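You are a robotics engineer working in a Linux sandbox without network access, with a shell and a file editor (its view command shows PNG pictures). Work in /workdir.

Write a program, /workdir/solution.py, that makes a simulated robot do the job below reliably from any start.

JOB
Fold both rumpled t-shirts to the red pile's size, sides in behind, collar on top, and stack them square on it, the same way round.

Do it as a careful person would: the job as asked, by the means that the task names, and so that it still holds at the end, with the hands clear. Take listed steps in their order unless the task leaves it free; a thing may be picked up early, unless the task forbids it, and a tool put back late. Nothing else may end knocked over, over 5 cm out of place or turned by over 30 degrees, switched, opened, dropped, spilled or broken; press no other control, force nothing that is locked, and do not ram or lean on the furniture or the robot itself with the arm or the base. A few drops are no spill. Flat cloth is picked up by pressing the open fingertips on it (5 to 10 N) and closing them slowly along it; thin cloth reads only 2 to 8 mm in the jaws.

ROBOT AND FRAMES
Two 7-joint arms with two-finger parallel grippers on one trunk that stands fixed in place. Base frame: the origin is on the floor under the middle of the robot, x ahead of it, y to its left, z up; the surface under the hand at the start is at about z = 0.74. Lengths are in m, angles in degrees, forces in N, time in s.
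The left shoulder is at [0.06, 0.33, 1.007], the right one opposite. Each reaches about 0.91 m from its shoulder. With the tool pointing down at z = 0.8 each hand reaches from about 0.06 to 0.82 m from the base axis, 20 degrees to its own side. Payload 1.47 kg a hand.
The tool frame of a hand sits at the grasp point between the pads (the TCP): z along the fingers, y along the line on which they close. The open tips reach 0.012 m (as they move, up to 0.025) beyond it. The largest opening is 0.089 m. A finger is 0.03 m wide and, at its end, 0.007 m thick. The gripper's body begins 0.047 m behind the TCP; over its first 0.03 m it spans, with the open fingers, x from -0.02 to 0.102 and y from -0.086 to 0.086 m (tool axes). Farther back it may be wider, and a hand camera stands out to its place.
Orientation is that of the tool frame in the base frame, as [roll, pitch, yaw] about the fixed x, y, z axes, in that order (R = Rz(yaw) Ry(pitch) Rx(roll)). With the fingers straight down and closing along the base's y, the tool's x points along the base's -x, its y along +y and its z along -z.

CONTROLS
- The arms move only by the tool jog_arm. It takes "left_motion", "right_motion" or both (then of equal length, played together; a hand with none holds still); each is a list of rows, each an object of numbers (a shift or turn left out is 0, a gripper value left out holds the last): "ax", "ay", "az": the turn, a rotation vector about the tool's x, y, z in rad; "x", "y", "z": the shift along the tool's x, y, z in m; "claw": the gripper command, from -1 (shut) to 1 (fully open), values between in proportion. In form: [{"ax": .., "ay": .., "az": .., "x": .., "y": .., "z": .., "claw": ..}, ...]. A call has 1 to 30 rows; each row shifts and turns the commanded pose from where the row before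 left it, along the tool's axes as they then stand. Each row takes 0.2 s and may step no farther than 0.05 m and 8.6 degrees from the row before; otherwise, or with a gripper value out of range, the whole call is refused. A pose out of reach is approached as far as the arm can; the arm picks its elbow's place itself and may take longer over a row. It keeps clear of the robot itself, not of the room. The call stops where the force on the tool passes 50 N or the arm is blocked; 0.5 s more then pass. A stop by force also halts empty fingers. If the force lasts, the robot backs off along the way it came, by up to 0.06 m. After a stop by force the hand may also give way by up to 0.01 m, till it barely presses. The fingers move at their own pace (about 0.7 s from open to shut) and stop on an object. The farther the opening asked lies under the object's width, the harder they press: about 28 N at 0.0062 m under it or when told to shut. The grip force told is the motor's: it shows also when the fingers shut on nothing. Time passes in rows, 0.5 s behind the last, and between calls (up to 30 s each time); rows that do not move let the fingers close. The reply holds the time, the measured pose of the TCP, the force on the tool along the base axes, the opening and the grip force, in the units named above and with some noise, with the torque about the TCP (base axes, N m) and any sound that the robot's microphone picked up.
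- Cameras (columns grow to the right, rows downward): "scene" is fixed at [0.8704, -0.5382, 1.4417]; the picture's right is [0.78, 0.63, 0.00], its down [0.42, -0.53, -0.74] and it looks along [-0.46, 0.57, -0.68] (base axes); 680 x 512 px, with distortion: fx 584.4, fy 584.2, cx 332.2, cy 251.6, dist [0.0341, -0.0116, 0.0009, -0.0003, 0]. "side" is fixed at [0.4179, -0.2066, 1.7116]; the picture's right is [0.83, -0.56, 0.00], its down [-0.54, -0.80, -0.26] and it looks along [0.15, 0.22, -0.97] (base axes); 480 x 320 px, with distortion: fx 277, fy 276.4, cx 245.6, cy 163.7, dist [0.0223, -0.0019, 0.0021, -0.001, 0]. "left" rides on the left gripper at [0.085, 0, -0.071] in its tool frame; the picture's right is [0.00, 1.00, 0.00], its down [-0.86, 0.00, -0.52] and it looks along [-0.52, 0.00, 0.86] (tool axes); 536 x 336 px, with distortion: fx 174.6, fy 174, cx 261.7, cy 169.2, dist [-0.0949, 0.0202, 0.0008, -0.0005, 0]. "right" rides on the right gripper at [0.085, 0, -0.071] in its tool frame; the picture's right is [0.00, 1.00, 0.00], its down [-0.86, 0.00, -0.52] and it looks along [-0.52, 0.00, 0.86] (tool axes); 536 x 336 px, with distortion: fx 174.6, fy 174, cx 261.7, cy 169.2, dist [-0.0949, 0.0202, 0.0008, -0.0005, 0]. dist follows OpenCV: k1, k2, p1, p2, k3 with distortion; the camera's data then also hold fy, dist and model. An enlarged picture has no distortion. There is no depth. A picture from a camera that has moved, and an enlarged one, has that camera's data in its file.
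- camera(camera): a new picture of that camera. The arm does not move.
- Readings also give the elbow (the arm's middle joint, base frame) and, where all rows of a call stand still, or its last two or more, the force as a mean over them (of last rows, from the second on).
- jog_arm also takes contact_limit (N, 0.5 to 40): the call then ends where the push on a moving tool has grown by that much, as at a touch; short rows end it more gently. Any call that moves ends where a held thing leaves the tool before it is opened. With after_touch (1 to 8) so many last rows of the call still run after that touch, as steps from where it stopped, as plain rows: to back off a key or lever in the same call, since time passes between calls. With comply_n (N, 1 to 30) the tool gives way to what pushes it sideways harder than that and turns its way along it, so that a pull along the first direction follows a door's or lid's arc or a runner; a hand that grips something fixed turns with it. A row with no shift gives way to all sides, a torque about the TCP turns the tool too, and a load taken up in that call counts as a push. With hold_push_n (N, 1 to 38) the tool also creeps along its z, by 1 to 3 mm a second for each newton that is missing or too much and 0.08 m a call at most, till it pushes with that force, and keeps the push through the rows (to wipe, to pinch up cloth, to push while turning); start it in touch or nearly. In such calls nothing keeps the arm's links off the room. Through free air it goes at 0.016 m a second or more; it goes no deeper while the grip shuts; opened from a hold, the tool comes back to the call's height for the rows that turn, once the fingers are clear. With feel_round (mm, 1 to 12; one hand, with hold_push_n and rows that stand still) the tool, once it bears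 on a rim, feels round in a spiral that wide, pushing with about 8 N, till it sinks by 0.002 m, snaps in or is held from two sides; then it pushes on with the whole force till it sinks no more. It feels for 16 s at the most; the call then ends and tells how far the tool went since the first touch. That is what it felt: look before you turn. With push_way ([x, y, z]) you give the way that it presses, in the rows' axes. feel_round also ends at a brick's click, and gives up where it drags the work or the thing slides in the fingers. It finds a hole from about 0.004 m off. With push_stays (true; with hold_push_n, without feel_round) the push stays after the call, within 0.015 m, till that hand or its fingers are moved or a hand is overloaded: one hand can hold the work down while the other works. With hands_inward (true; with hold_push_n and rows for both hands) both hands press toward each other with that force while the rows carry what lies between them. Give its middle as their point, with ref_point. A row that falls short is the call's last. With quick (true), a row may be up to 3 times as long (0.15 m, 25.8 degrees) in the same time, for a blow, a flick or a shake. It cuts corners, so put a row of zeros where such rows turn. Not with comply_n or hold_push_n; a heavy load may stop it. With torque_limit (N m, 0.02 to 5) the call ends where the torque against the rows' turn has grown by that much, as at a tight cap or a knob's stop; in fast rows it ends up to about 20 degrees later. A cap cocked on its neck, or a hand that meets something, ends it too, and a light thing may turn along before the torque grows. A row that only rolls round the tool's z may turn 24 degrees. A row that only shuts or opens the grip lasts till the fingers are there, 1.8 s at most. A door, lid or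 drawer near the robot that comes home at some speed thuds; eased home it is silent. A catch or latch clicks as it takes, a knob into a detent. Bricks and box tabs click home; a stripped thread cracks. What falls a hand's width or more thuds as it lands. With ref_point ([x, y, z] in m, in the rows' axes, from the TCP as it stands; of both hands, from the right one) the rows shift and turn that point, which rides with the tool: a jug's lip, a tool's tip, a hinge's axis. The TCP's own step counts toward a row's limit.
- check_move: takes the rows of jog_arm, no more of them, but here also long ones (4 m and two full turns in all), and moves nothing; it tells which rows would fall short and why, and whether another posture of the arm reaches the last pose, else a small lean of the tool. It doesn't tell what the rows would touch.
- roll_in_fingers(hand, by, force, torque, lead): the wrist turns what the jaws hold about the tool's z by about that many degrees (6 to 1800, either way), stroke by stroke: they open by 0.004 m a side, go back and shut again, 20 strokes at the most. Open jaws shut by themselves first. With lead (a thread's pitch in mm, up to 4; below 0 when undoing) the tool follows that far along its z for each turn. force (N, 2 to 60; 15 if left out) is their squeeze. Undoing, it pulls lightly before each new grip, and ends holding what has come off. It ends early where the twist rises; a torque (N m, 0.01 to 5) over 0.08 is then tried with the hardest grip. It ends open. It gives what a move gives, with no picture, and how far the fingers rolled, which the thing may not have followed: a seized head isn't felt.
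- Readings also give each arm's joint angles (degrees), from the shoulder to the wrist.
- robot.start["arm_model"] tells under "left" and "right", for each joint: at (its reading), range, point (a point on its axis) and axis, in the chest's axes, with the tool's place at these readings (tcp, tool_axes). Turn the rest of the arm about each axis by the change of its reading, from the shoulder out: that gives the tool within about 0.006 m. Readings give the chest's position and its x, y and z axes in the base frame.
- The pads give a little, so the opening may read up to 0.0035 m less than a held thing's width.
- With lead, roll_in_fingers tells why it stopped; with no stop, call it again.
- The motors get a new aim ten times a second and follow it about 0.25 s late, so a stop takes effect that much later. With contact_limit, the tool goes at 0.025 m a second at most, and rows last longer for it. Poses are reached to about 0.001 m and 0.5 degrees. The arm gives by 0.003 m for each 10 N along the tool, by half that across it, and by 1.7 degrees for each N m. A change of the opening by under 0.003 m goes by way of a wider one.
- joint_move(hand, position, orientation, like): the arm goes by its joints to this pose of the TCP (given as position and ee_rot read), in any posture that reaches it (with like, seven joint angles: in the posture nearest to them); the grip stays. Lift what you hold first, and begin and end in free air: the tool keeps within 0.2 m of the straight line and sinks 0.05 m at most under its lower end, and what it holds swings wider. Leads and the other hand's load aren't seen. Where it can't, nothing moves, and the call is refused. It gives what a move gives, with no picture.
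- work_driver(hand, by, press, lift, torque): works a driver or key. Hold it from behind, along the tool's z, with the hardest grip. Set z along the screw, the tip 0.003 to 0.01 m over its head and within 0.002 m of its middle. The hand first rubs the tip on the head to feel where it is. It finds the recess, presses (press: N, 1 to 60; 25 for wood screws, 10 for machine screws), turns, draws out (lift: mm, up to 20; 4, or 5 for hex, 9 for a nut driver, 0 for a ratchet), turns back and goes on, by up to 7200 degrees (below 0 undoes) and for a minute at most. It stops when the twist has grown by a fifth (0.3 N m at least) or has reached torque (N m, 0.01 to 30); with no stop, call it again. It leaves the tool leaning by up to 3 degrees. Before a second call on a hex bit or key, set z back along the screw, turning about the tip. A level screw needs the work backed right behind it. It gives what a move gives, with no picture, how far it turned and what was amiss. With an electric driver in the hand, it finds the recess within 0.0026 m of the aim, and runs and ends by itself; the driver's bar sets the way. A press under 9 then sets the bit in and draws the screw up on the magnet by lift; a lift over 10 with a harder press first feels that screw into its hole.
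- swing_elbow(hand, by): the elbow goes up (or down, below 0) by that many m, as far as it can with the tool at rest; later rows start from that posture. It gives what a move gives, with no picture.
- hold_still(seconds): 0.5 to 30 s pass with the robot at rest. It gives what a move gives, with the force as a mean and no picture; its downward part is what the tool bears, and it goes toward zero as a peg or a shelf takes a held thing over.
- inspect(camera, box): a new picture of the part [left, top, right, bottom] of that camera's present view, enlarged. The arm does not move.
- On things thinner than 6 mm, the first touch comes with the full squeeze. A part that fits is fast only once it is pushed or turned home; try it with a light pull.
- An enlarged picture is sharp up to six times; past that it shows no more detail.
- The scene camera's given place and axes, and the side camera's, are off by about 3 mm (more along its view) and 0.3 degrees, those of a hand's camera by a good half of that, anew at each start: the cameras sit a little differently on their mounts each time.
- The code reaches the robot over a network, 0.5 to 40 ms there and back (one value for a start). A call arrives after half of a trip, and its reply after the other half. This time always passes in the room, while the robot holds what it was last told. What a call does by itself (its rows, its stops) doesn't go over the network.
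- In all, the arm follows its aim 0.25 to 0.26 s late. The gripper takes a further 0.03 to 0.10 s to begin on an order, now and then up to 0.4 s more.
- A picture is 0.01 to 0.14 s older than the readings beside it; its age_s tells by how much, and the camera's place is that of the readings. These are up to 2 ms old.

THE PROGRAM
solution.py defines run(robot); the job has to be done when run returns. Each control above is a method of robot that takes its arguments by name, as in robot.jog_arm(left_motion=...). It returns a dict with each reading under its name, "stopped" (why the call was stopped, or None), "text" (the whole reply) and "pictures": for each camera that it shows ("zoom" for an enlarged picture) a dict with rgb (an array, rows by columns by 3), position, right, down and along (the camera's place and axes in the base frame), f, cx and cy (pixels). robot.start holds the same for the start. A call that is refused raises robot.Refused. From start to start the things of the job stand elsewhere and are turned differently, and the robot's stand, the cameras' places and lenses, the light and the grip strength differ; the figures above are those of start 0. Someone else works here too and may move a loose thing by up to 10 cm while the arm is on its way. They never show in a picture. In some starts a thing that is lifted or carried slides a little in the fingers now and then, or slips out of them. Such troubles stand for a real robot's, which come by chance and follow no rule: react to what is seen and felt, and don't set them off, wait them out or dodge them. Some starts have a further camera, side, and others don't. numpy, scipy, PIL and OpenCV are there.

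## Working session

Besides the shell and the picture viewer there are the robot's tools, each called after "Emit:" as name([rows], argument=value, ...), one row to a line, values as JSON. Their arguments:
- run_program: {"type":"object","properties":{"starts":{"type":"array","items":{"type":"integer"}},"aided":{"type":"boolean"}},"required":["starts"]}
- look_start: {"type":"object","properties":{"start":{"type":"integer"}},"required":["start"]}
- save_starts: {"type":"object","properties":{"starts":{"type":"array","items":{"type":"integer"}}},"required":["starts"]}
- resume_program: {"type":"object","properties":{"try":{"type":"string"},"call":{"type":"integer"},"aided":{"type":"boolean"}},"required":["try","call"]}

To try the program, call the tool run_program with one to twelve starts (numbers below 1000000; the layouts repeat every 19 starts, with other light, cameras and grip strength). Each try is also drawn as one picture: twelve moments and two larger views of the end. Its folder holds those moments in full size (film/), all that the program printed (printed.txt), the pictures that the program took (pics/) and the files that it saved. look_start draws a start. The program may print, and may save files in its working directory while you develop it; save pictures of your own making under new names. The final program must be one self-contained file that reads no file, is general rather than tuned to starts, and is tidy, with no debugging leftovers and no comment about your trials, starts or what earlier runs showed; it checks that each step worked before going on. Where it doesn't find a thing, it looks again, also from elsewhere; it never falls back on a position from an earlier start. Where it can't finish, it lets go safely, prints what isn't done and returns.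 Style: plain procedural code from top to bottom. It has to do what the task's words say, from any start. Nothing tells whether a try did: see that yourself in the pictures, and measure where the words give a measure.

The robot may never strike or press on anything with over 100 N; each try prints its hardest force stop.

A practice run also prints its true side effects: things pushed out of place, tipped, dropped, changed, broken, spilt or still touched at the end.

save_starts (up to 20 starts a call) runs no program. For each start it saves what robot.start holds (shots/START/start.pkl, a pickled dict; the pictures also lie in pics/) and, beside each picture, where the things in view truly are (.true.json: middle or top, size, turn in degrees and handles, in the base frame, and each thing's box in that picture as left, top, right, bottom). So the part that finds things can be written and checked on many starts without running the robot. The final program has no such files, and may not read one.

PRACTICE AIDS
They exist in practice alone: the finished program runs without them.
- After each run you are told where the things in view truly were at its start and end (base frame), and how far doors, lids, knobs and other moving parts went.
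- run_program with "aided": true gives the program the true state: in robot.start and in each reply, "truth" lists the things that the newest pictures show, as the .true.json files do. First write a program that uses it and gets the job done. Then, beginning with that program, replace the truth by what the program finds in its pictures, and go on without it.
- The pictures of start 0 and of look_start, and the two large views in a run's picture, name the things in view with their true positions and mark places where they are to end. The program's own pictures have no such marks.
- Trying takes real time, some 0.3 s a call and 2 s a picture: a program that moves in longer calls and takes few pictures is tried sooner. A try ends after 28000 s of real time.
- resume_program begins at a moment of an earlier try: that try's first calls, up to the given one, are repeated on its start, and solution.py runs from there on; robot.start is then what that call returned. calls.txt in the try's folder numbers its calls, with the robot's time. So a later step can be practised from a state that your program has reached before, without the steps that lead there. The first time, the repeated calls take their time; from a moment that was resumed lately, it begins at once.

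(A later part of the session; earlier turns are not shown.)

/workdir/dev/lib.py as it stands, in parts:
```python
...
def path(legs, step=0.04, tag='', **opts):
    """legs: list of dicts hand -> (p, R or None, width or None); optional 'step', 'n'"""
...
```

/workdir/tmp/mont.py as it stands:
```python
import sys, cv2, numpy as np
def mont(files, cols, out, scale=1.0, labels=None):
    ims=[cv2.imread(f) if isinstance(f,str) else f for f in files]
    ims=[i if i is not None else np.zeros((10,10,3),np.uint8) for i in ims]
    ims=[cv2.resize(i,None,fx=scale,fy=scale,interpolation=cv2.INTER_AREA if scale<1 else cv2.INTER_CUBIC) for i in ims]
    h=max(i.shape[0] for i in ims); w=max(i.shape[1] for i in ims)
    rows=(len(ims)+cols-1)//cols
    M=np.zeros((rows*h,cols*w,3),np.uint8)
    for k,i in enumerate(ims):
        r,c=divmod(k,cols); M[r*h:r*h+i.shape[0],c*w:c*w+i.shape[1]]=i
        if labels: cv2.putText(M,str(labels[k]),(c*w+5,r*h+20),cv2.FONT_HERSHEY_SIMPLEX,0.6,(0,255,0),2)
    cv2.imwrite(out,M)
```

Emit:
run_program(starts=[76,28,37,232,32,20,31,36])

```text
start 76: the program ran to its end; ended at 165 s after 115 calls; force stops 1, the hardest at 67 N; side effects: sample pile was pushed out of place; picture: runs/015_start76/film.png
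truly, at the start (base frame, m): yellow t-shirt middle [0.612, 0.185, 0.753]; cream t-shirt middle [0.611, -0.268, 0.751]; sample basket middle [0.628, 0.205, 0.765], turned -89.0 degrees
truly, at the end (base frame, m): yellow t-shirt middle [0.611, 0.202, 0.753]; cream t-shirt middle [0.519, -0.09, 0.757]; folded red t-shirt middle [0.524, -0.35, 0.771], turned -100.0 degrees; folded red t-shirt middle [0.525, -0.365, 0.75], turned -103.0 degrees
   area: edge 0.396 hem 0.012 basket 0.042
  hang cream [ 0.463 -0.327] [ 0.755 -0.347] False
   drift left [ 0.463 -0.327] [-0.0015  0.    ] match 0.96
   drift right [ 0.755 -0.347] [-0.0105 -0.0165] match 0.93
   span 0.383 0.0033 0.0034
   laid: turn 0.0 length 0.453 width 0.267 near 0.440 hem 0.030 tips [[0.072, 0.0], [0.182, 0.005]] cuff [0.371 0.134] print 0.0267 0.0084 neat False
  hang cream [0.632 0.012] [ 0.66  -0.377] False
   drift right [ 0.66  -0.377] [-0.003  0.003] match 0.97
Spreading the cream shirt: the left hand missed the cloth.
   laid: turn -0.0 length 0.454 width 0.254 near 0.450 hem 0.033 tips [[0.082, 0.0], [0.194, 0.008]] cuff [0.351 0.124] print 0.0282 0.0088 neat False
   drift right [ 0.793 -0.288] [-0.0045  0.003 ] match 0.97
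   size cream [0.198 0.455] fill 0.88
   drift right [ 0.618 -0.396] [-0.0045  0.    ] match 0.89
   size cream [0.215 0.22 ] fill 0.87
   pile [ 0.616 -0.571] 0.0 expected [ 0.617 -0.572]
   drift right [ 0.665 -0.675] [-0.0015  0.    ] match 0.98
   pile [ 0.534 -0.345] -10.0 expected [ 0.516 -0.356]
   drift right [ 0.666 -0.292] [0.009 0.   ] match 0.75
   pile [ 0.529 -0.346] -11.0 expected [ 0.516 -0.356]
   drift right [ 0.596 -0.182] [-0.03    0.0075] match 0.76
   refused right [  0.49  -0.19   0.22  79.    -3.82 -19.63] it found no way there; nothing moved
   drift right [ 0.485 -0.232] [-0.003   0.0045] match 0.48
Sliding the pile: the thing has moved.
   refused left [  0.5    0.28   0.29 -45.     0.     0.  ] it found no way there; nothing moved
   ! stops so far: 1, the hardest at 67 N
   ! stopped in row 4 (left hand): the force on the tool passed its limit at 67 N (the readings are from after the stop) (hand on the other arm); the commanded pose is now the measured one
   ! stops so far: 1, the hardest at 67 N
   ! stops so far: 1, the hardest at 67 N
   ! stops so far: 1, the hardest at 67 N
Not done: folding and stacking the cream and the yellow shirt (stopped in row 4 (left hand): the force on the tool passed its limit at 67 N (the readings are from after the stop) (hand on the other arm); the commanded pose is now the measured one).

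start 28: the program ran to its end; ended at 406 s after 266 calls; force stops 2, the hardest at 50 N; side effects: sample pile was pushed out of place; sample pile was pushed out of place; picture: runs/015_start28/film.png
truly, at the start (base frame, m): yellow t-shirt middle [0.403, 0.327, 0.753]; cream t-shirt middle [0.422, -0.192, 0.751]; sample basket middle [0.42, 0.345, 0.765], turned -94.0 degrees
truly, at the end (base frame, m): yellow t-shirt middle [0.444, -0.462, 0.812]; cream t-shirt middle [0.44, -0.441, 0.792]; folded red t-shirt middle [0.447, -0.433, 0.771], turned -91.0 degrees; folded red t-shirt middle [0.47, -0.386, 0.75], turned -93.0 degrees; sample basket middle [0.419, 0.364, 0.765], turned -95.0 degrees
 ! stopped in row 14 (right hand): the force on the tool passed its limit at 50 N (the readings are from after the stop); the commanded pose is now the measured one
Sliding the pile: stopped in row 14 (right hand): the force on the tool passed its limit at 50 N (the readings are from after the stop); the commanded pose is now the measured one.
   ! stops so far: 2, the hardest at 50 N
   ! stops so far: 2, the hardest at 50 N
   ! stops so far: 2, the hardest at 50 N
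   ! stops so far: 2, the hardest at 50 N
   ! stops so far: 2, the hardest at 50 N
   ! stops so far: 2, the hardest at 50 N
   pile [ 0.452 -0.427] -0.2 expected [ 0.478 -0.23 ]
   ! stops so far: 2, the hardest at 50 N
   drift right [ 0.515 -0.326] [-0.006   0.0105] match 0.69
Sliding the pile: the thing has moved.
   ! stops so far: 2, the hardest at 50 N
   ! stops so far: 2, the hardest at 50 N
   ! stops so far: 2, the hardest at 50 N
   ! stops so far: 2, the hardest at 50 N
   ! stops so far: 2, the hardest at 50 N
   pile [ 0.452 -0.428] -0.2 expected [ 0.452 -0.427]
   ! stops so far: 2, the hardest at 50 N
   drift right [ 0.516 -0.326] [-0.006   0.0105] match 0.71
   ! stops so far: 2, the hardest at 50 N
Sliding the pile: something is in the way beside the pile.
   ! stops so far: 2, the hardest at 50 N
   ! stops so far: 2, the hardest at 50 N
   ! stops so far: 2, the hardest at 50 N
   ! stops so far: 2, the hardest at 50 N
   ! stops so far: 2, the hardest at 50 N
   pile [ 0.452 -0.428] -0.2 expected [ 0.452 -0.428]
   ! stops so far: 2, the hardest at 50 N
   drift right [ 0.516 -0.327] [-0.006   0.0105] match 0.70
   ! stops so far: 2, the hardest at 50 N
Sliding the pile: something is in the way beside the pile.
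   ! stops so far: 2, the hardest at 50 N
   ! stops so far: 2, the hardest at 50 N
   ! stops so far: 2, the hardest at 50 N
   ! stops so far: 2, the hardest at 50 N
   ! stops so far: 2, the hardest at 50 N
   pile [ 0.452 -0.428] -0.2 expected [ 0.452 -0.428]
   ! stops so far: 2, the hardest at 50 N
   drift right [ 0.515 -0.327] [-0.006   0.0105] match 0.70
   ! stops so far: 2, the hardest at 50 N
Sliding the pile: something is in the way beside the pile.
   ! stops so far: 2, the hardest at 50 N
   ! stops so far: 2, the hardest at 50 N
   ! stops so far: 2, the hardest at 50 N
   ! stops so far: 2, the hardest at 50 N
   ! stops so far: 2, the hardest at 50 N
   pile [ 0.452 -0.428] -0.2 expected [ 0.452 -0.428]
   ! stops so far: 2, the hardest at 50 N

start 37: the program ran to its end; ended at 152 s after 117 calls; force stops 0; side effects: none; picture: runs/015_start37/film.png
truly, at the start (base frame, m): yellow t-shirt middle [0.446, 0.179, 0.753]; cream t-shirt middle [0.484, -0.289, 0.751]; sample basket middle [0.456, 0.203, 0.765], turned -72.0 degrees
truly, at the end (base frame, m): yellow t-shirt middle [0.446, 0.179, 0.753]; cream t-shirt middle [0.515, -0.285, 0.748]; sample basket middle [0.456, 0.203, 0.765], turned -72.0 degrees
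   area: edge 0.190 hem -0.038 basket -0.008
  hang cream [ 0.333 -0.353] [ 0.625 -0.364] False
   drift left [ 0.333 -0.353] [ 0.0075 -0.0045] match 0.93
   drift right [ 0.625 -0.364] [-0.0105 -0.027 ] match 0.89
Spreading the cream shirt: the thing has moved.
  hang cream [ 0.356 -0.216] [ 0.584 -0.427] False
   drift left [ 0.356 -0.216] [ 0.009 -0.003] match 0.87
   drift right [ 0.584 -0.427] [0.    0.015] match 0.88
   span 0.365 0.0044 0.0047
   laid: turn 2.8 length 0.473 width 0.259 near 0.386 hem -0.016 tips [[0.0, 0.016], [0.116, 0.0]] cuff [0.366 0.148] print 0.0000 0.0000 neat False
  hang cream [ 0.555 -0.016] [ 0.56  -0.425] False
   drift right [ 0.56  -0.425] [ 0.0015 -0.0015] match 0.95
   span 0.402 0.0034 0.003
   laid: turn 0.3 length 0.467 width 0.219 near 0.418 hem -0.027 tips [[0.016, 0.003], [0.137, 0.007]] cuff [0.236 0.048] print 0.0000 0.0000 neat True
   drift right [ 0.649 -0.432] [0. 0.] match 0.94
   size cream [0.22  0.464] fill 0.74
Folding the cream shirt in half: the left hand does not reach to [ 0.44 -0.48].
   size cream [0.221 0.461] fill 0.74
Folding the cream shirt in half: the left hand does not reach to [ 0.44 -0.48].
   size cream [0.221 0.461] fill 0.74
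Folding the cream shirt in half: the left hand does not reach to [ 0.44 -0.48].
   size cream [0.221 0.461] fill 0.73
Folding the cream shirt in half: the left hand does not reach to [ 0.44 -0.48].
   size cream [0.221 0.462] fill 0.74
Not done: folding and stacking the cream and the yellow shirt (it would not fold in half).

start 232: the program ran to its end; ended at 336 s after 208 calls; force stops 1, the hardest at 50 N; side effects: none; picture: runs/015_start232/film.png
truly, at the start (base frame, m): yellow t-shirt middle [0.532, 0.259, 0.753]; cream t-shirt middle [0.557, -0.258, 0.751]; sample basket middle [0.547, 0.279, 0.765], turned -85.0 degrees
truly, at the end (base frame, m): yellow t-shirt middle [0.509, -0.592, 0.813]; cream t-shirt middle [0.509, -0.58, 0.792]; sample basket middle [0.547, 0.279, 0.765], turned -85.0 degrees; folded red t-shirt middle [0.516, -0.57, 0.771], turned -91.0 degrees; folded red t-shirt middle [0.523, -0.543, 0.75], turned -84.0 degrees
0 N
   span 0.397 0.0039 0.0039
   ! stops so far: 1, the hardest at 50 N
   ! stops so far: 1, the hardest at 50 N
   ! stops so far: 1, the hardest at 50 N
   laid: turn -0.4 length 0.452 width 0.264 near 0.412 hem 0.035 tips [[0.028, 0.009], [0.131, 0.0]] cuff [0.328 0.104] print 0.0000 0.0000 neat True
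   ! stops so far: 1, the hardest at 50 N
   ! stops so far: 1, the hardest at 50 N
   drift right [ 0.731 -0.309] [ 0.0015 -0.0015] match 0.93
   ! stops so far: 1, the hardest at 50 N
   ! stops so far: 1, the hardest at 50 N
   ! stops so far: 1, the hardest at 50 N
   ! stops so far: 1, the hardest at 50 N
   ! stops so far: 1, the hardest at 50 N
   ! stops so far: 1, the hardest at 50 N
   size yellow [0.18  0.447] fill 0.89
   ! stops so far: 1, the hardest at 50 N
   ! stops so far: 1, the hardest at 50 N
   drift right [ 0.568 -0.401] [-0.0015 -0.0015] match 0.84
   ! stops so far: 1, the hardest at 50 N
   ! stops so far: 1, the hardest at 50 N
   ! stops so far: 1, the hardest at 50 N
   ! stops so far: 1, the hardest at 50 N
   ! stops so far: 1, the hardest at 50 N
   ! stops so far: 1, the hardest at 50 N
   size yellow [0.202 0.226] fill 0.85
   ! stops so far: 1, the hardest at 50 N
   pile [ 0.516 -0.584] -2.1 expected [ 0.516 -0.584]
   ! stops so far: 1, the hardest at 50 N
   drift right [ 0.528 -0.686] [0. 0.] match 0.99
   ! stops so far: 1, the hardest at 50 N
   ! stops so far: 1, the hardest at 50 N
   ! stops so far: 1, the hardest at 50 N
   ! stops so far: 1, the hardest at 50 N
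   pile [ 0.487 -0.356] 2.9 expected [ 0.49  -0.363]
   ! stops so far: 1, the hardest at 50 N
   ! stops so far: 1, the hardest at 50 N
   ! stops so far: 1, the hardest at 50 N
   drift right [ 0.543 -0.19 ] [-0.003  0.003] match 0.76
   ! stops so far: 1, the hardest at 50 N
   ! stops so far: 1, the hardest at 50 N
   ! stops so far: 1, the hardest at 50 N
   ! stops so far: 1, the hardest at 50 N
   ! stops so far: 1, the hardest at 50 N
   ! stops so far: 1, the hardest at 50 N
   ! stops so far: 1, the hardest at 50 N
   stacked yellow [-0.117 -0.118] [0.127 0.101] middle [ 0.002 -0.005]
   ! stops so far: 1, the hardest at 50 N
   drift right [ 0.475 -0.255] [0.0075 0.009 ] match 0.74
   ! stops so far: 1, the hardest at 50 N
   ! stops so far: 1, the hardest at 50 N
   ! stops so far: 1, the hardest at 50 N
   ! stops so far: 1, the hardest at 50 N
   pile [ 0.517 -0.574] -1.1 expected [ 0.516 -0.584]
   ! stops so far: 1, the hardest at 50 N

start 32: the program ran to its end; ended at 341 s after 207 calls; force stops 2, the hardest at 50 N; side effects: sample pile was pushed out of place; picture: runs/015_start32/film.png
truly, at the start (base frame, m): yellow t-shirt middle [0.521, 0.192, 0.753]; cream t-shirt middle [0.536, -0.313, 0.751]; sample basket middle [0.535, 0.212, 0.765], turned -84.0 degrees
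truly, at the end (base frame, m): yellow t-shirt middle [0.487, -0.647, 0.81]; cream t-shirt middle [0.491, -0.632, 0.787]; sample basket middle [0.536, 0.217, 0.765], turned -84.0 degrees; folded red t-shirt middle [0.504, -0.602, 0.771], turned -93.0 degrees; folded red t-shirt middle [0.51, -0.577, 0.75], turned -90.0 degrees
 stops so far: 1, the hardest at 50 N
   ! stops so far: 1, the hardest at 50 N
   ! stops so far: 1, the hardest at 50 N
   ! stops so far: 1, the hardest at 50 N
   ! stops so far: 1, the hardest at 50 N
   size yellow [0.172 0.445] fill 0.88
   ! stops so far: 1, the hardest at 50 N
   ! stops so far: 1, the hardest at 50 N
   drift right [ 0.565 -0.433] [-0.0015  0.    ] match 0.84
   ! stops so far: 1, the hardest at 50 N
   ! stops so far: 1, the hardest at 50 N
   ! stops so far: 2, the hardest at 50 N
   ! stopped in row 17 (left hand): the force on the tool passed its limit at 50 N (the readings are from after the stop); the commanded pose is now the measured one
Folding the yellow shirt in half: stopped in row 17 (left hand): the force on the tool passed its limit at 50 N (the readings are from after the stop); the commanded pose is now the measured one.
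   ! stops so far: 2, the hardest at 50 N
   ! stops so far: 2, the hardest at 50 N
   ! stops so far: 2, the hardest at 50 N
   ! stops so far: 2, the hardest at 50 N
   ! stops so far: 2, the hardest at 50 N
   size yellow [0.206 0.222] fill 0.82
   ! stops so far: 2, the hardest at 50 N
   pile [ 0.516 -0.618] -1.1 expected [ 0.516 -0.618]
   ! stops so far: 2, the hardest at 50 N
   drift right [ 0.527 -0.718] [ 0.0015 -0.0045] match 0.98
   ! stops so far: 2, the hardest at 50 N
   ! stops so far: 2, the hardest at 50 N
   ! stops so far: 2, the hardest at 50 N
   ! stops so far: 2, the hardest at 50 N
   pile [ 0.486 -0.388] 9.9 expected [ 0.49  -0.386]
   ! stops so far: 2, the hardest at 50 N
   ! stops so far: 2, the hardest at 50 N
   ! stops so far: 2, the hardest at 50 N
   drift right [ 0.543 -0.211] [-0.006  0.003] match 0.72
   ! stops so far: 2, the hardest at 50 N
   ! stops so far: 2, the hardest at 50 N
   ! stops so far: 2, the hardest at 50 N
   ! stops so far: 2, the hardest at 50 N
   ! stops so far: 2, the hardest at 50 N
   ! stops so far: 2, the hardest at 50 N
   ! stops so far: 2, the hardest at 50 N
   ! stops so far: 2, the hardest at 50 N
   stacked yellow [-0.115 -0.119] [0.115 0.092] middle [-0.003 -0.011]
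   ! stops so far: 2, the hardest at 50 N
   drift right [ 0.474 -0.289] [0.0015 0.006 ] match 0.78
   ! stops so far: 2, the hardest at 50 N
   ! stops so far: 2, the hardest at 50 N
   ! stops so far: 2, the hardest at 50 N
   ! stops so far: 2, the hardest at 50 N
   pile [ 0.501 -0.611] -2.1 expected [ 0.516 -0.618]
   ! stops so far: 2, the hardest at 50 N

start 20: the program ran to its end; ended at 407 s after 247 calls; force stops 1, the hardest at 50 N; side effects: none; picture: runs/015_start20/film.png
truly, at the start (base frame, m): yellow t-shirt middle [0.452, 0.355, 0.753]; cream t-shirt middle [0.474, -0.202, 0.751]; sample basket middle [0.467, 0.375, 0.765], turned -87.0 degrees
truly, at the end (base frame, m): yellow t-shirt middle [0.497, -0.177, 0.752]; cream t-shirt middle [0.449, -0.527, 0.793]; sample basket middle [0.467, 0.375, 0.765], turned -87.0 degrees
.307] 3.8 expected [ 0.49  -0.314]
   drift right [ 0.558 -0.139] [-0.003  0.   ] match 0.82
   ! stops so far: 1, the hardest at 50 N
   ! stopped in row 1 (left hand): the force on the tool passed its limit at 50 N (the readings are from after the stop); the commanded pose is now the measured one
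   ! stops so far: 1, the hardest at 50 N
   ! stops so far: 1, the hardest at 50 N
   ! stops so far: 1, the hardest at 50 N
   refused right [  0.52  -0.16   0.22  93.84   1.34 -19.96] it found no way there; nothing moved
   ! stops so far: 1, the hardest at 50 N
   drift right [ 0.521 -0.202] [0.    0.003] match 0.82
   ! right hand out of reach, approached as far as the arm can: row 4 (row 4: the arm would meet the other arm; short by 0.034 m and 0.0 degrees)
   ! stops so far: 1, the hardest at 50 N
Sliding the pile: the right hand fell short.
   ! stops so far: 1, the hardest at 50 N
   ! stops so far: 1, the hardest at 50 N
   ! stops so far: 1, the hardest at 50 N
   ! stops so far: 1, the hardest at 50 N
   ! stops so far: 1, the hardest at 50 N
   pile [ 0.498 -0.307] 3.8 expected [ 0.498 -0.307]
   ! stops so far: 1, the hardest at 50 N
   drift right [ 0.521 -0.202] [-0.006  0.015] match 0.75
   ! stops so far: 1, the hardest at 50 N
   ! stops so far: 1, the hardest at 50 N
   ! stops so far: 1, the hardest at 50 N
   ! stops so far: 1, the hardest at 50 N
   pile [ 0.442 -0.488] -10.2 expected [ 0.45  -0.522]
   ! stops so far: 1, the hardest at 50 N
   drift right [ 0.416 -0.379] [ 0.    -0.003] match 0.82
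   ! stops so far: 1, the hardest at 50 N
   ! stops so far: 1, the hardest at 50 N
   ! stops so far: 1, the hardest at 50 N
   ! stopped in row 3 (right hand): the held thing left the tool; the commanded pose is now the measured one
Sliding the pile: stopped in row 3 (right hand): the held thing left the tool; the commanded pose is now the measured one.
   ! stops so far: 1, the hardest at 50 N
   ! stops so far: 1, the hardest at 50 N
   ! stops so far: 1, the hardest at 50 N
   ! stops so far: 1, the hardest at 50 N
   ! stops so far: 1, the hardest at 50 N
   pile [ 0.452 -0.529] -8.2 expected [ 0.442 -0.488]
   ! stops so far: 1, the hardest at 50 N
   ! stops so far: 1, the hardest at 50 N
   ! stops so far: 1, the hardest at 50 N
Not done: folding and stacking the yellow shirt (stopped in row 1 (left hand): the force on the tool passed its limit at 50 N (the readings are from after the stop); the commanded pose is now the measured one).

start 31: the program ran to its end; ended at 170 s after 107 calls; force stops 1, the hardest at 58 N; side effects: sample pile was pushed out of place; picture: runs/015_start31/film.png
truly, at the start (base frame, m): yellow t-shirt middle [0.601, 0.312, 0.753]; cream t-shirt middle [0.564, -0.223, 0.751]; sample basket middle [0.614, 0.334, 0.765], turned -79.0 degrees
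truly, at the end (base frame, m): yellow t-shirt middle [0.601, 0.312, 0.753]; cream t-shirt middle [0.498, -0.081, 0.753]; folded red t-shirt middle [0.496, -0.323, 0.771], turned -93.0 degrees; folded red t-shirt middle [0.495, -0.335, 0.75], turned -97.0 degrees
   area: edge 0.345 hem 0.053 basket 0.168
  hang cream [ 0.406 -0.262] [ 0.692 -0.317] False
   drift left [ 0.406 -0.262] [ 0.003  -0.0015] match 0.97
   drift right [ 0.692 -0.317] [-0.0105 -0.018 ] match 0.92
   span 0.377 0.0035 0.0035
   laid: turn -0.0 length 0.448 width 0.265 near 0.412 hem 0.072 tips [[0.072, 0.0], [0.179, 0.004]] cuff [0.369 0.13 ] print 0.0196 0.0045 neat False
  hang cream [0.614 0.055] [ 0.628 -0.332] False
   drift right [ 0.628 -0.332] [ 0.     -0.0015] match 0.98
   span 0.404 0.0035 0.0041
   laid: turn -0.0 length 0.454 width 0.255 near 0.408 hem 0.051 tips [[0.032, 0.006], [0.137, 0.0]] cuff [0.326 0.108] print 0.0000 0.0000 neat True
   drift right [ 0.726 -0.285] [0.003 0.   ] match 0.95
   size cream [0.181 0.448] fill 0.90
   drift right [ 0.567 -0.382] [-0.0015  0.0045] match 0.88
   size cream [0.189 0.222] fill 0.89
   pile [ 0.565 -0.522] 0.0 expected [ 0.566 -0.522]
   drift right [ 0.606 -0.624] [ 0.    -0.003] match 0.97
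   pile [ 0.498 -0.319] -4.0 expected [ 0.49 -0.33]
   drift right [ 0.559 -0.154] [-0.012   0.0015] match 0.82
   refused right [  0.47  -0.17   0.22  86.    -1.4  -19.95] it found no way there; nothing moved
   drift right [ 0.463 -0.215] [0. 0.] match 0.66
Sliding the pile: the thing has moved.
   refused left [  0.5    0.28   0.29 -45.     0.     0.  ] it found no way there; nothing moved
   ! stops so far: 1, the hardest at 58 N
   ! stopped in row 3 (left hand): the force on the tool passed its limit at 58 N (the readings are from after the stop) (hand on the other arm); the commanded pose is now the measured one
   ! stops so far: 1, the hardest at 58 N
   ! stops so far: 1, the hardest at 58 N
   ! stops so far: 1, the hardest at 58 N
Not done: folding and stacking the cream and the yellow shirt (stopped in row 3 (left hand): the force on the tool passed its limit at 58 N (the readings are from after the stop) (hand on the other arm); the commanded pose is now the measured one).

start 36: the program ran to its end; ended at 175 s after 107 calls; force stops 1, the hardest at 50 N; side effects: none; picture: runs/015_start36/film.png
truly, at the start (base frame, m): yellow t-shirt middle [0.444, 0.209, 0.753]; cream t-shirt middle [0.401, -0.317, 0.751]; sample basket middle [0.46, 0.229, 0.765], turned -89.0 degrees
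truly, at the end (base frame, m): yellow t-shirt middle [0.446, 0.212, 0.753]; cream t-shirt middle [0.491, -0.094, 0.755]; sample basket middle [0.462, 0.232, 0.765], turned -88.0 degrees
fused left [  0.26  -0.39   0.13 -33.25   8.36  -5.48] it found no way there; nothing moved
   ! left hand out of reach, approached as far as the arm can: row 19 (row 19: the arm would meet the other arm; short by 0.018 m and 0.0 degrees)
Spreading the cream shirt: the left hand fell short.
  hang cream [ 0.257 -0.39 ] [ 0.548 -0.379] False
   refused left [  0.26  -0.39   0.13 -32.81   8.4   -5.42] it found no way there; nothing moved
   ! left hand out of reach, approached as far as the arm can: row 19 (row 19: the arm would meet the other arm; short by 0.02 m and 0.0 degrees)
   drift left [ 0.257 -0.39 ] [ 0.    -0.003] match 0.94
   drift right [ 0.548 -0.379] [-0.0045 -0.018 ] match 0.91
   span 0.379 0.003 0.0036
   laid: turn -0.7 length 0.463 width 0.253 near 0.413 hem 0.076 tips [[0.073, 0.0], [0.182, 0.012]] cuff [0.363 0.145] print 0.0205 0.0052 neat False
  hang cream [0.592 0.048] [ 0.627 -0.341] False
   drift right [ 0.627 -0.341] [-0.003  -0.0045] match 0.94
   span 0.402 0.0037 0.0039
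   laid: turn -0.0 length 0.451 width 0.252 near 0.411 hem 0.033 tips [[0.036, 0.002], [0.142, 0.0]] cuff [0.324 0.113] print 0.0000 0.0000 neat True
   drift right [ 0.727 -0.295] [ 0.0015 -0.003 ] match 0.97
   size cream [0.178 0.447] fill 0.93
   drift right [ 0.572 -0.4  ] [-0.0015 -0.0015] match 0.90
   ! stops so far: 1, the hardest at 50 N
   ! stopped in row 17 (left hand): the force on the tool passed its limit at 50 N (the readings are from after the stop); the commanded pose is now the measured one
Folding the cream shirt in half: stopped in row 17 (left hand): the force on the tool passed its limit at 50 N (the readings are from after the stop); the commanded pose is now the measured one.
   ! stops so far: 1, the hardest at 50 N
   ! stops so far: 1, the hardest at 50 N
   ! stops so far: 1, the hardest at 50 N
   refused left [  0.5    0.28   0.29 -45.     0.     0.  ] it found no way there; nothing moved
   ! left hand out of reach, approached as far as the arm can: row 4 (row 4: the arm would meet the other arm; short by 0.016 m and 4.0 degrees)
   ! stops so far: 1, the hardest at 50 N
   ! left hand out of reach, approached as far as the arm can: row 1 (row 1: the arm would meet the other arm; short by 0.008 m and 0.0 degrees)
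   ! stops so far: 1, the hardest at 50 N
   ! stops so far: 1, the hardest at 50 N
   ! stops so far: 1, the hardest at 50 N
Not done: folding and stacking the cream and the yellow shirt (the left hand fell short).
```

View /workdir/runs/015_start232/film.png

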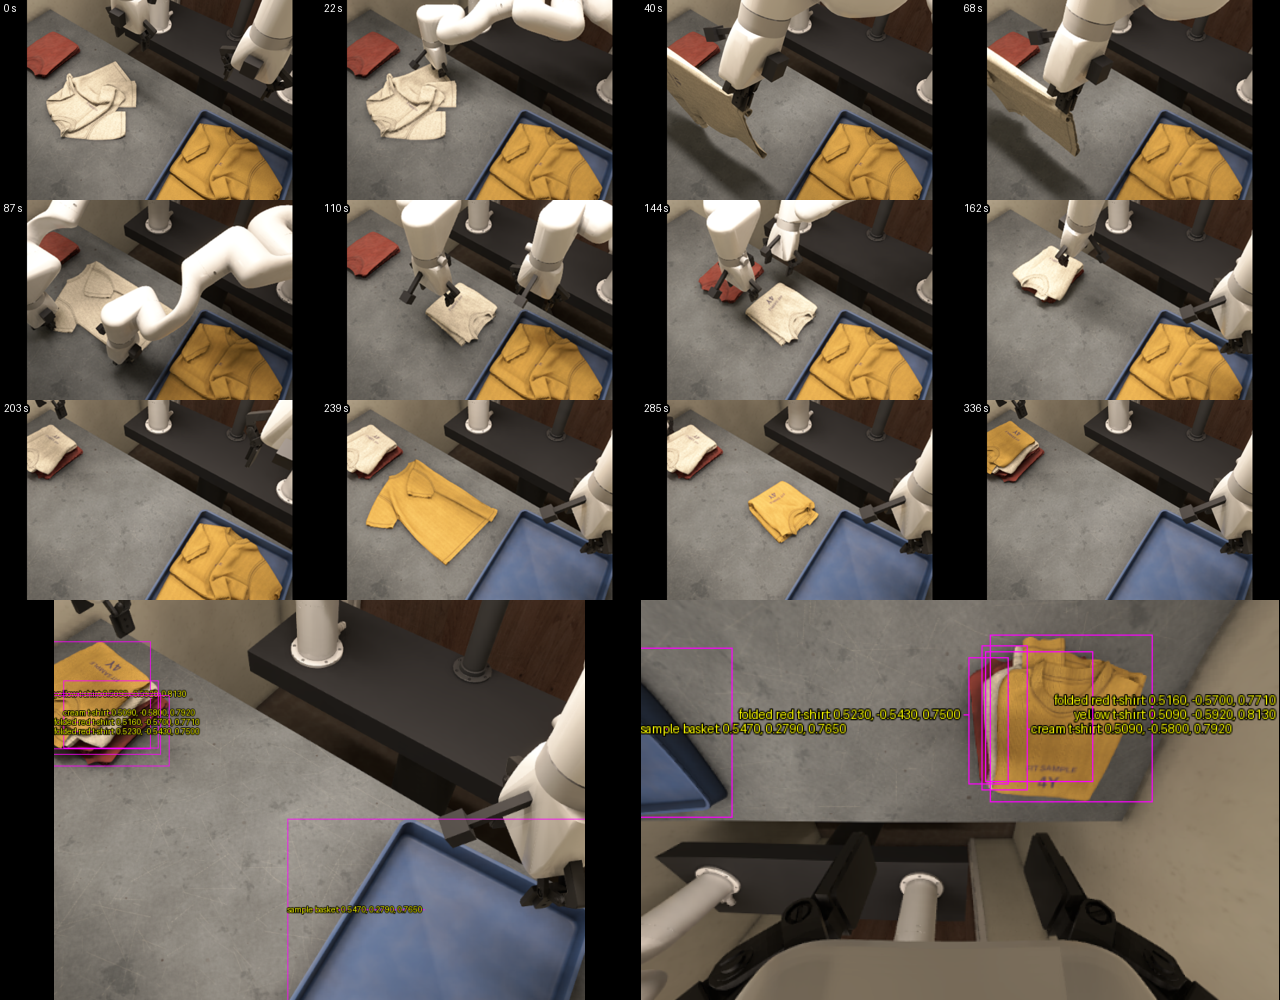

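```bash
cd /workdir; for r in runs/015_*; do echo $r; tail -3 $r/log.txt | head -1; done; grep -v "stops so far" runs/015_start232/printed.txt; cat > tmp/seq.py <<'E'
import sys,glob; sys.path.insert(0,'/workdir/tmp')
from geo import *
# seq.py RUN cols scale [pattern] : all zoom pictures of the given runs
fs=[f for r in sys.argv[1].split(',') for f in sorted(glob.glob('/workdir/runs/%s/pics/*%s.png'%(r,sys.argv[4] if len(sys.argv)>4 else 'zoom')))]
ims=[cv2.imread(f) for f in fs]
ims=[i[:, 70:-70] if len(sys.argv)<5 else i for i in ims]
mont(ims,int(sys.argv[2]),'/workdir/tmp/a.png',float(sys.argv[3]),[f.split('start')[1].split('/')[0]+':'+f.split('/')[-1][:3] for f in fs])
E
python3 tmp/seq.py 015_start232 6 0.8
```

```text
runs/015_start20
    l [0.499, 0.28, 0.305, -45.1, -0.071, 0.071] F=[-0.4, 0.1, 0.4] w=0.0889 q=[9, -7, -3, 108, 0, 80, -38]
runs/015_start232
    l [0.5, 0.28, 0.29, -45.0, -0.0, -0.0] F=[-0.1, 0.4, 0.9] w=0.0890 q=[15, -7, -8, 110, -1, 77, -38]
runs/015_start28
    l [0.5, 0.281, 0.29, -45.0, -0.141, -0.141] F=[0.4, 0.8, 0.8] w=0.0887 q=[7, -7, 0, 110, 0, 77, -39]
runs/015_start31
    l [0.385, -0.122, 0.234, -15.163, 27.85, 0.711] F=[0.2, -0.2, 0.0] w=0.0883 q=[48, 6, 17, 110, -33, 57, 66]
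runs/015_start32
    l [0.5, 0.28, 0.29, -44.9, -0.071, 0.071] F=[-0.2, 0.3, -0.3] w=0.0888 q=[9, -7, -2, 110, 0, 77, -38]
runs/015_start36
    l [0.454, 0.112, 0.239, -7.786, 10.811, -14.783] F=[-0.4, 0.0, 0.2] w=0.0886 q=[6, -19, 17, 134, 19, 50, 5]
runs/015_start37
jog_arm 1 t=151.7 real=937
runs/015_start76
    l [0.421, -0.126, 0.231, -20.879, 23.766, 1.119] F=[0.4, -0.3, 0.0] w=0.0888 q=[42, 12, 20, 103, -30, 58, 54]
   area: edge 0.295 hem 0.030 basket 0.115
  hang cream [ 0.396 -0.281] [ 0.674 -0.365] False
   drift left [ 0.396 -0.281] [-0.0015 -0.0015] match 0.91
   drift right [ 0.674 -0.365] [-0.009  -0.0135] match 0.93
   span 0.384 0.0033 0.0048
   laid: turn -1.5 length 0.449 width 0.267 near 0.416 hem 0.058 tips [[0.074, 0.0], [0.183, 0.004]] cuff [0.371 0.134] print 0.0200 0.0028 neat False
  hang cream [0.616 0.024] [ 0.627 -0.363] False
   drift right [ 0.627 -0.363] [ 0.    -0.003] match 0.98
   span 0.401 0.0037 0.004
   laid: turn -0.0 length 0.447 width 0.251 near 0.409 hem 0.028 tips [[0.034, 0.003], [0.142, 0.0]] cuff [0.327 0.109] print 0.0000 0.0000 neat True
   drift right [ 0.729 -0.3  ] [ 0.003 -0.003] match 0.95
   size cream [0.178 0.445] fill 0.93
   drift right [ 0.57  -0.403] [ 0.     -0.0015] match 0.88
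   size cream [0.202 0.216] fill 0.89
   pile [ 0.516 -0.573] 0.9 expected [ 0.517 -0.572]
   drift right [ 0.528 -0.674] [-0.0015 -0.003 ] match 0.98
   pile [ 0.494 -0.339] 3.9 expected [ 0.49 -0.35]
   drift right [ 0.565 -0.175] [-0.0015  0.    ] match 0.85
   stacked cream [-0.11  -0.108] [0.116 0.107] middle [0.001 0.002]
   drift right [ 0.484 -0.238] [ 0.003  -0.0045] match 0.84
   ! stopped in row 14 (right hand): the force on the tool passed its limit at 50 N (the readings are from after the stop); the commanded pose is now the measured one
Sliding the pile: stopped in row 14 (right hand): the force on the tool passed its limit at 50 N (the readings are from after the stop); the commanded pose is now the measured one.
   pile [ 0.516 -0.549] -2.1 expected [ 0.494 -0.339]
   drift right [ 0.514 -0.448] [ 0.0135 -0.0015] match 0.87
   pile [ 0.516 -0.584] -2.1 expected [ 0.516 -0.573]
   area: edge 0.295 hem 0.030 basket 0.115
  hang yellow [0.696 0.205] [0.387 0.176] True
   drift right [0.387 0.176] [0.0045 0.0015] match 0.94
   drift left [0.696 0.205] [ 0.0015 -0.0045] match 0.90
   span 0.397 0.0039 0.0039
   laid: turn -0.4 length 0.452 width 0.264 near 0.412 hem 0.035 tips [[0.028, 0.009], [0.131, 0.0]] cuff [0.328 0.104] print 0.0000 0.0000 neat True
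   drift right [ 0.731 -0.309] [ 0.0015 -0.0015] match 0.93
   size yellow [0.18  0.447] fill 0.89
   drift right [ 0.568 -0.401] [-0.0015 -0.0015] match 0.84
   size yellow [0.202 0.226] fill 0.85
   pile [ 0.516 -0.584] -2.1 expected [ 0.516 -0.584]
   drift right [ 0.528 -0.686] [0. 0.] match 0.99
   pile [ 0.487 -0.356] 2.9 expected [ 0.49  -0.363]
   drift right [ 0.543 -0.19 ] [-0.003  0.003] match 0.76
   stacked yellow [-0.117 -0.118] [0.127 0.101] middle [ 0.002 -0.005]
   drift right [ 0.475 -0.255] [0.0075 0.009 ] match 0.74
   pile [ 0.517 -0.574] -1.1 expected [ 0.516 -0.584]
```

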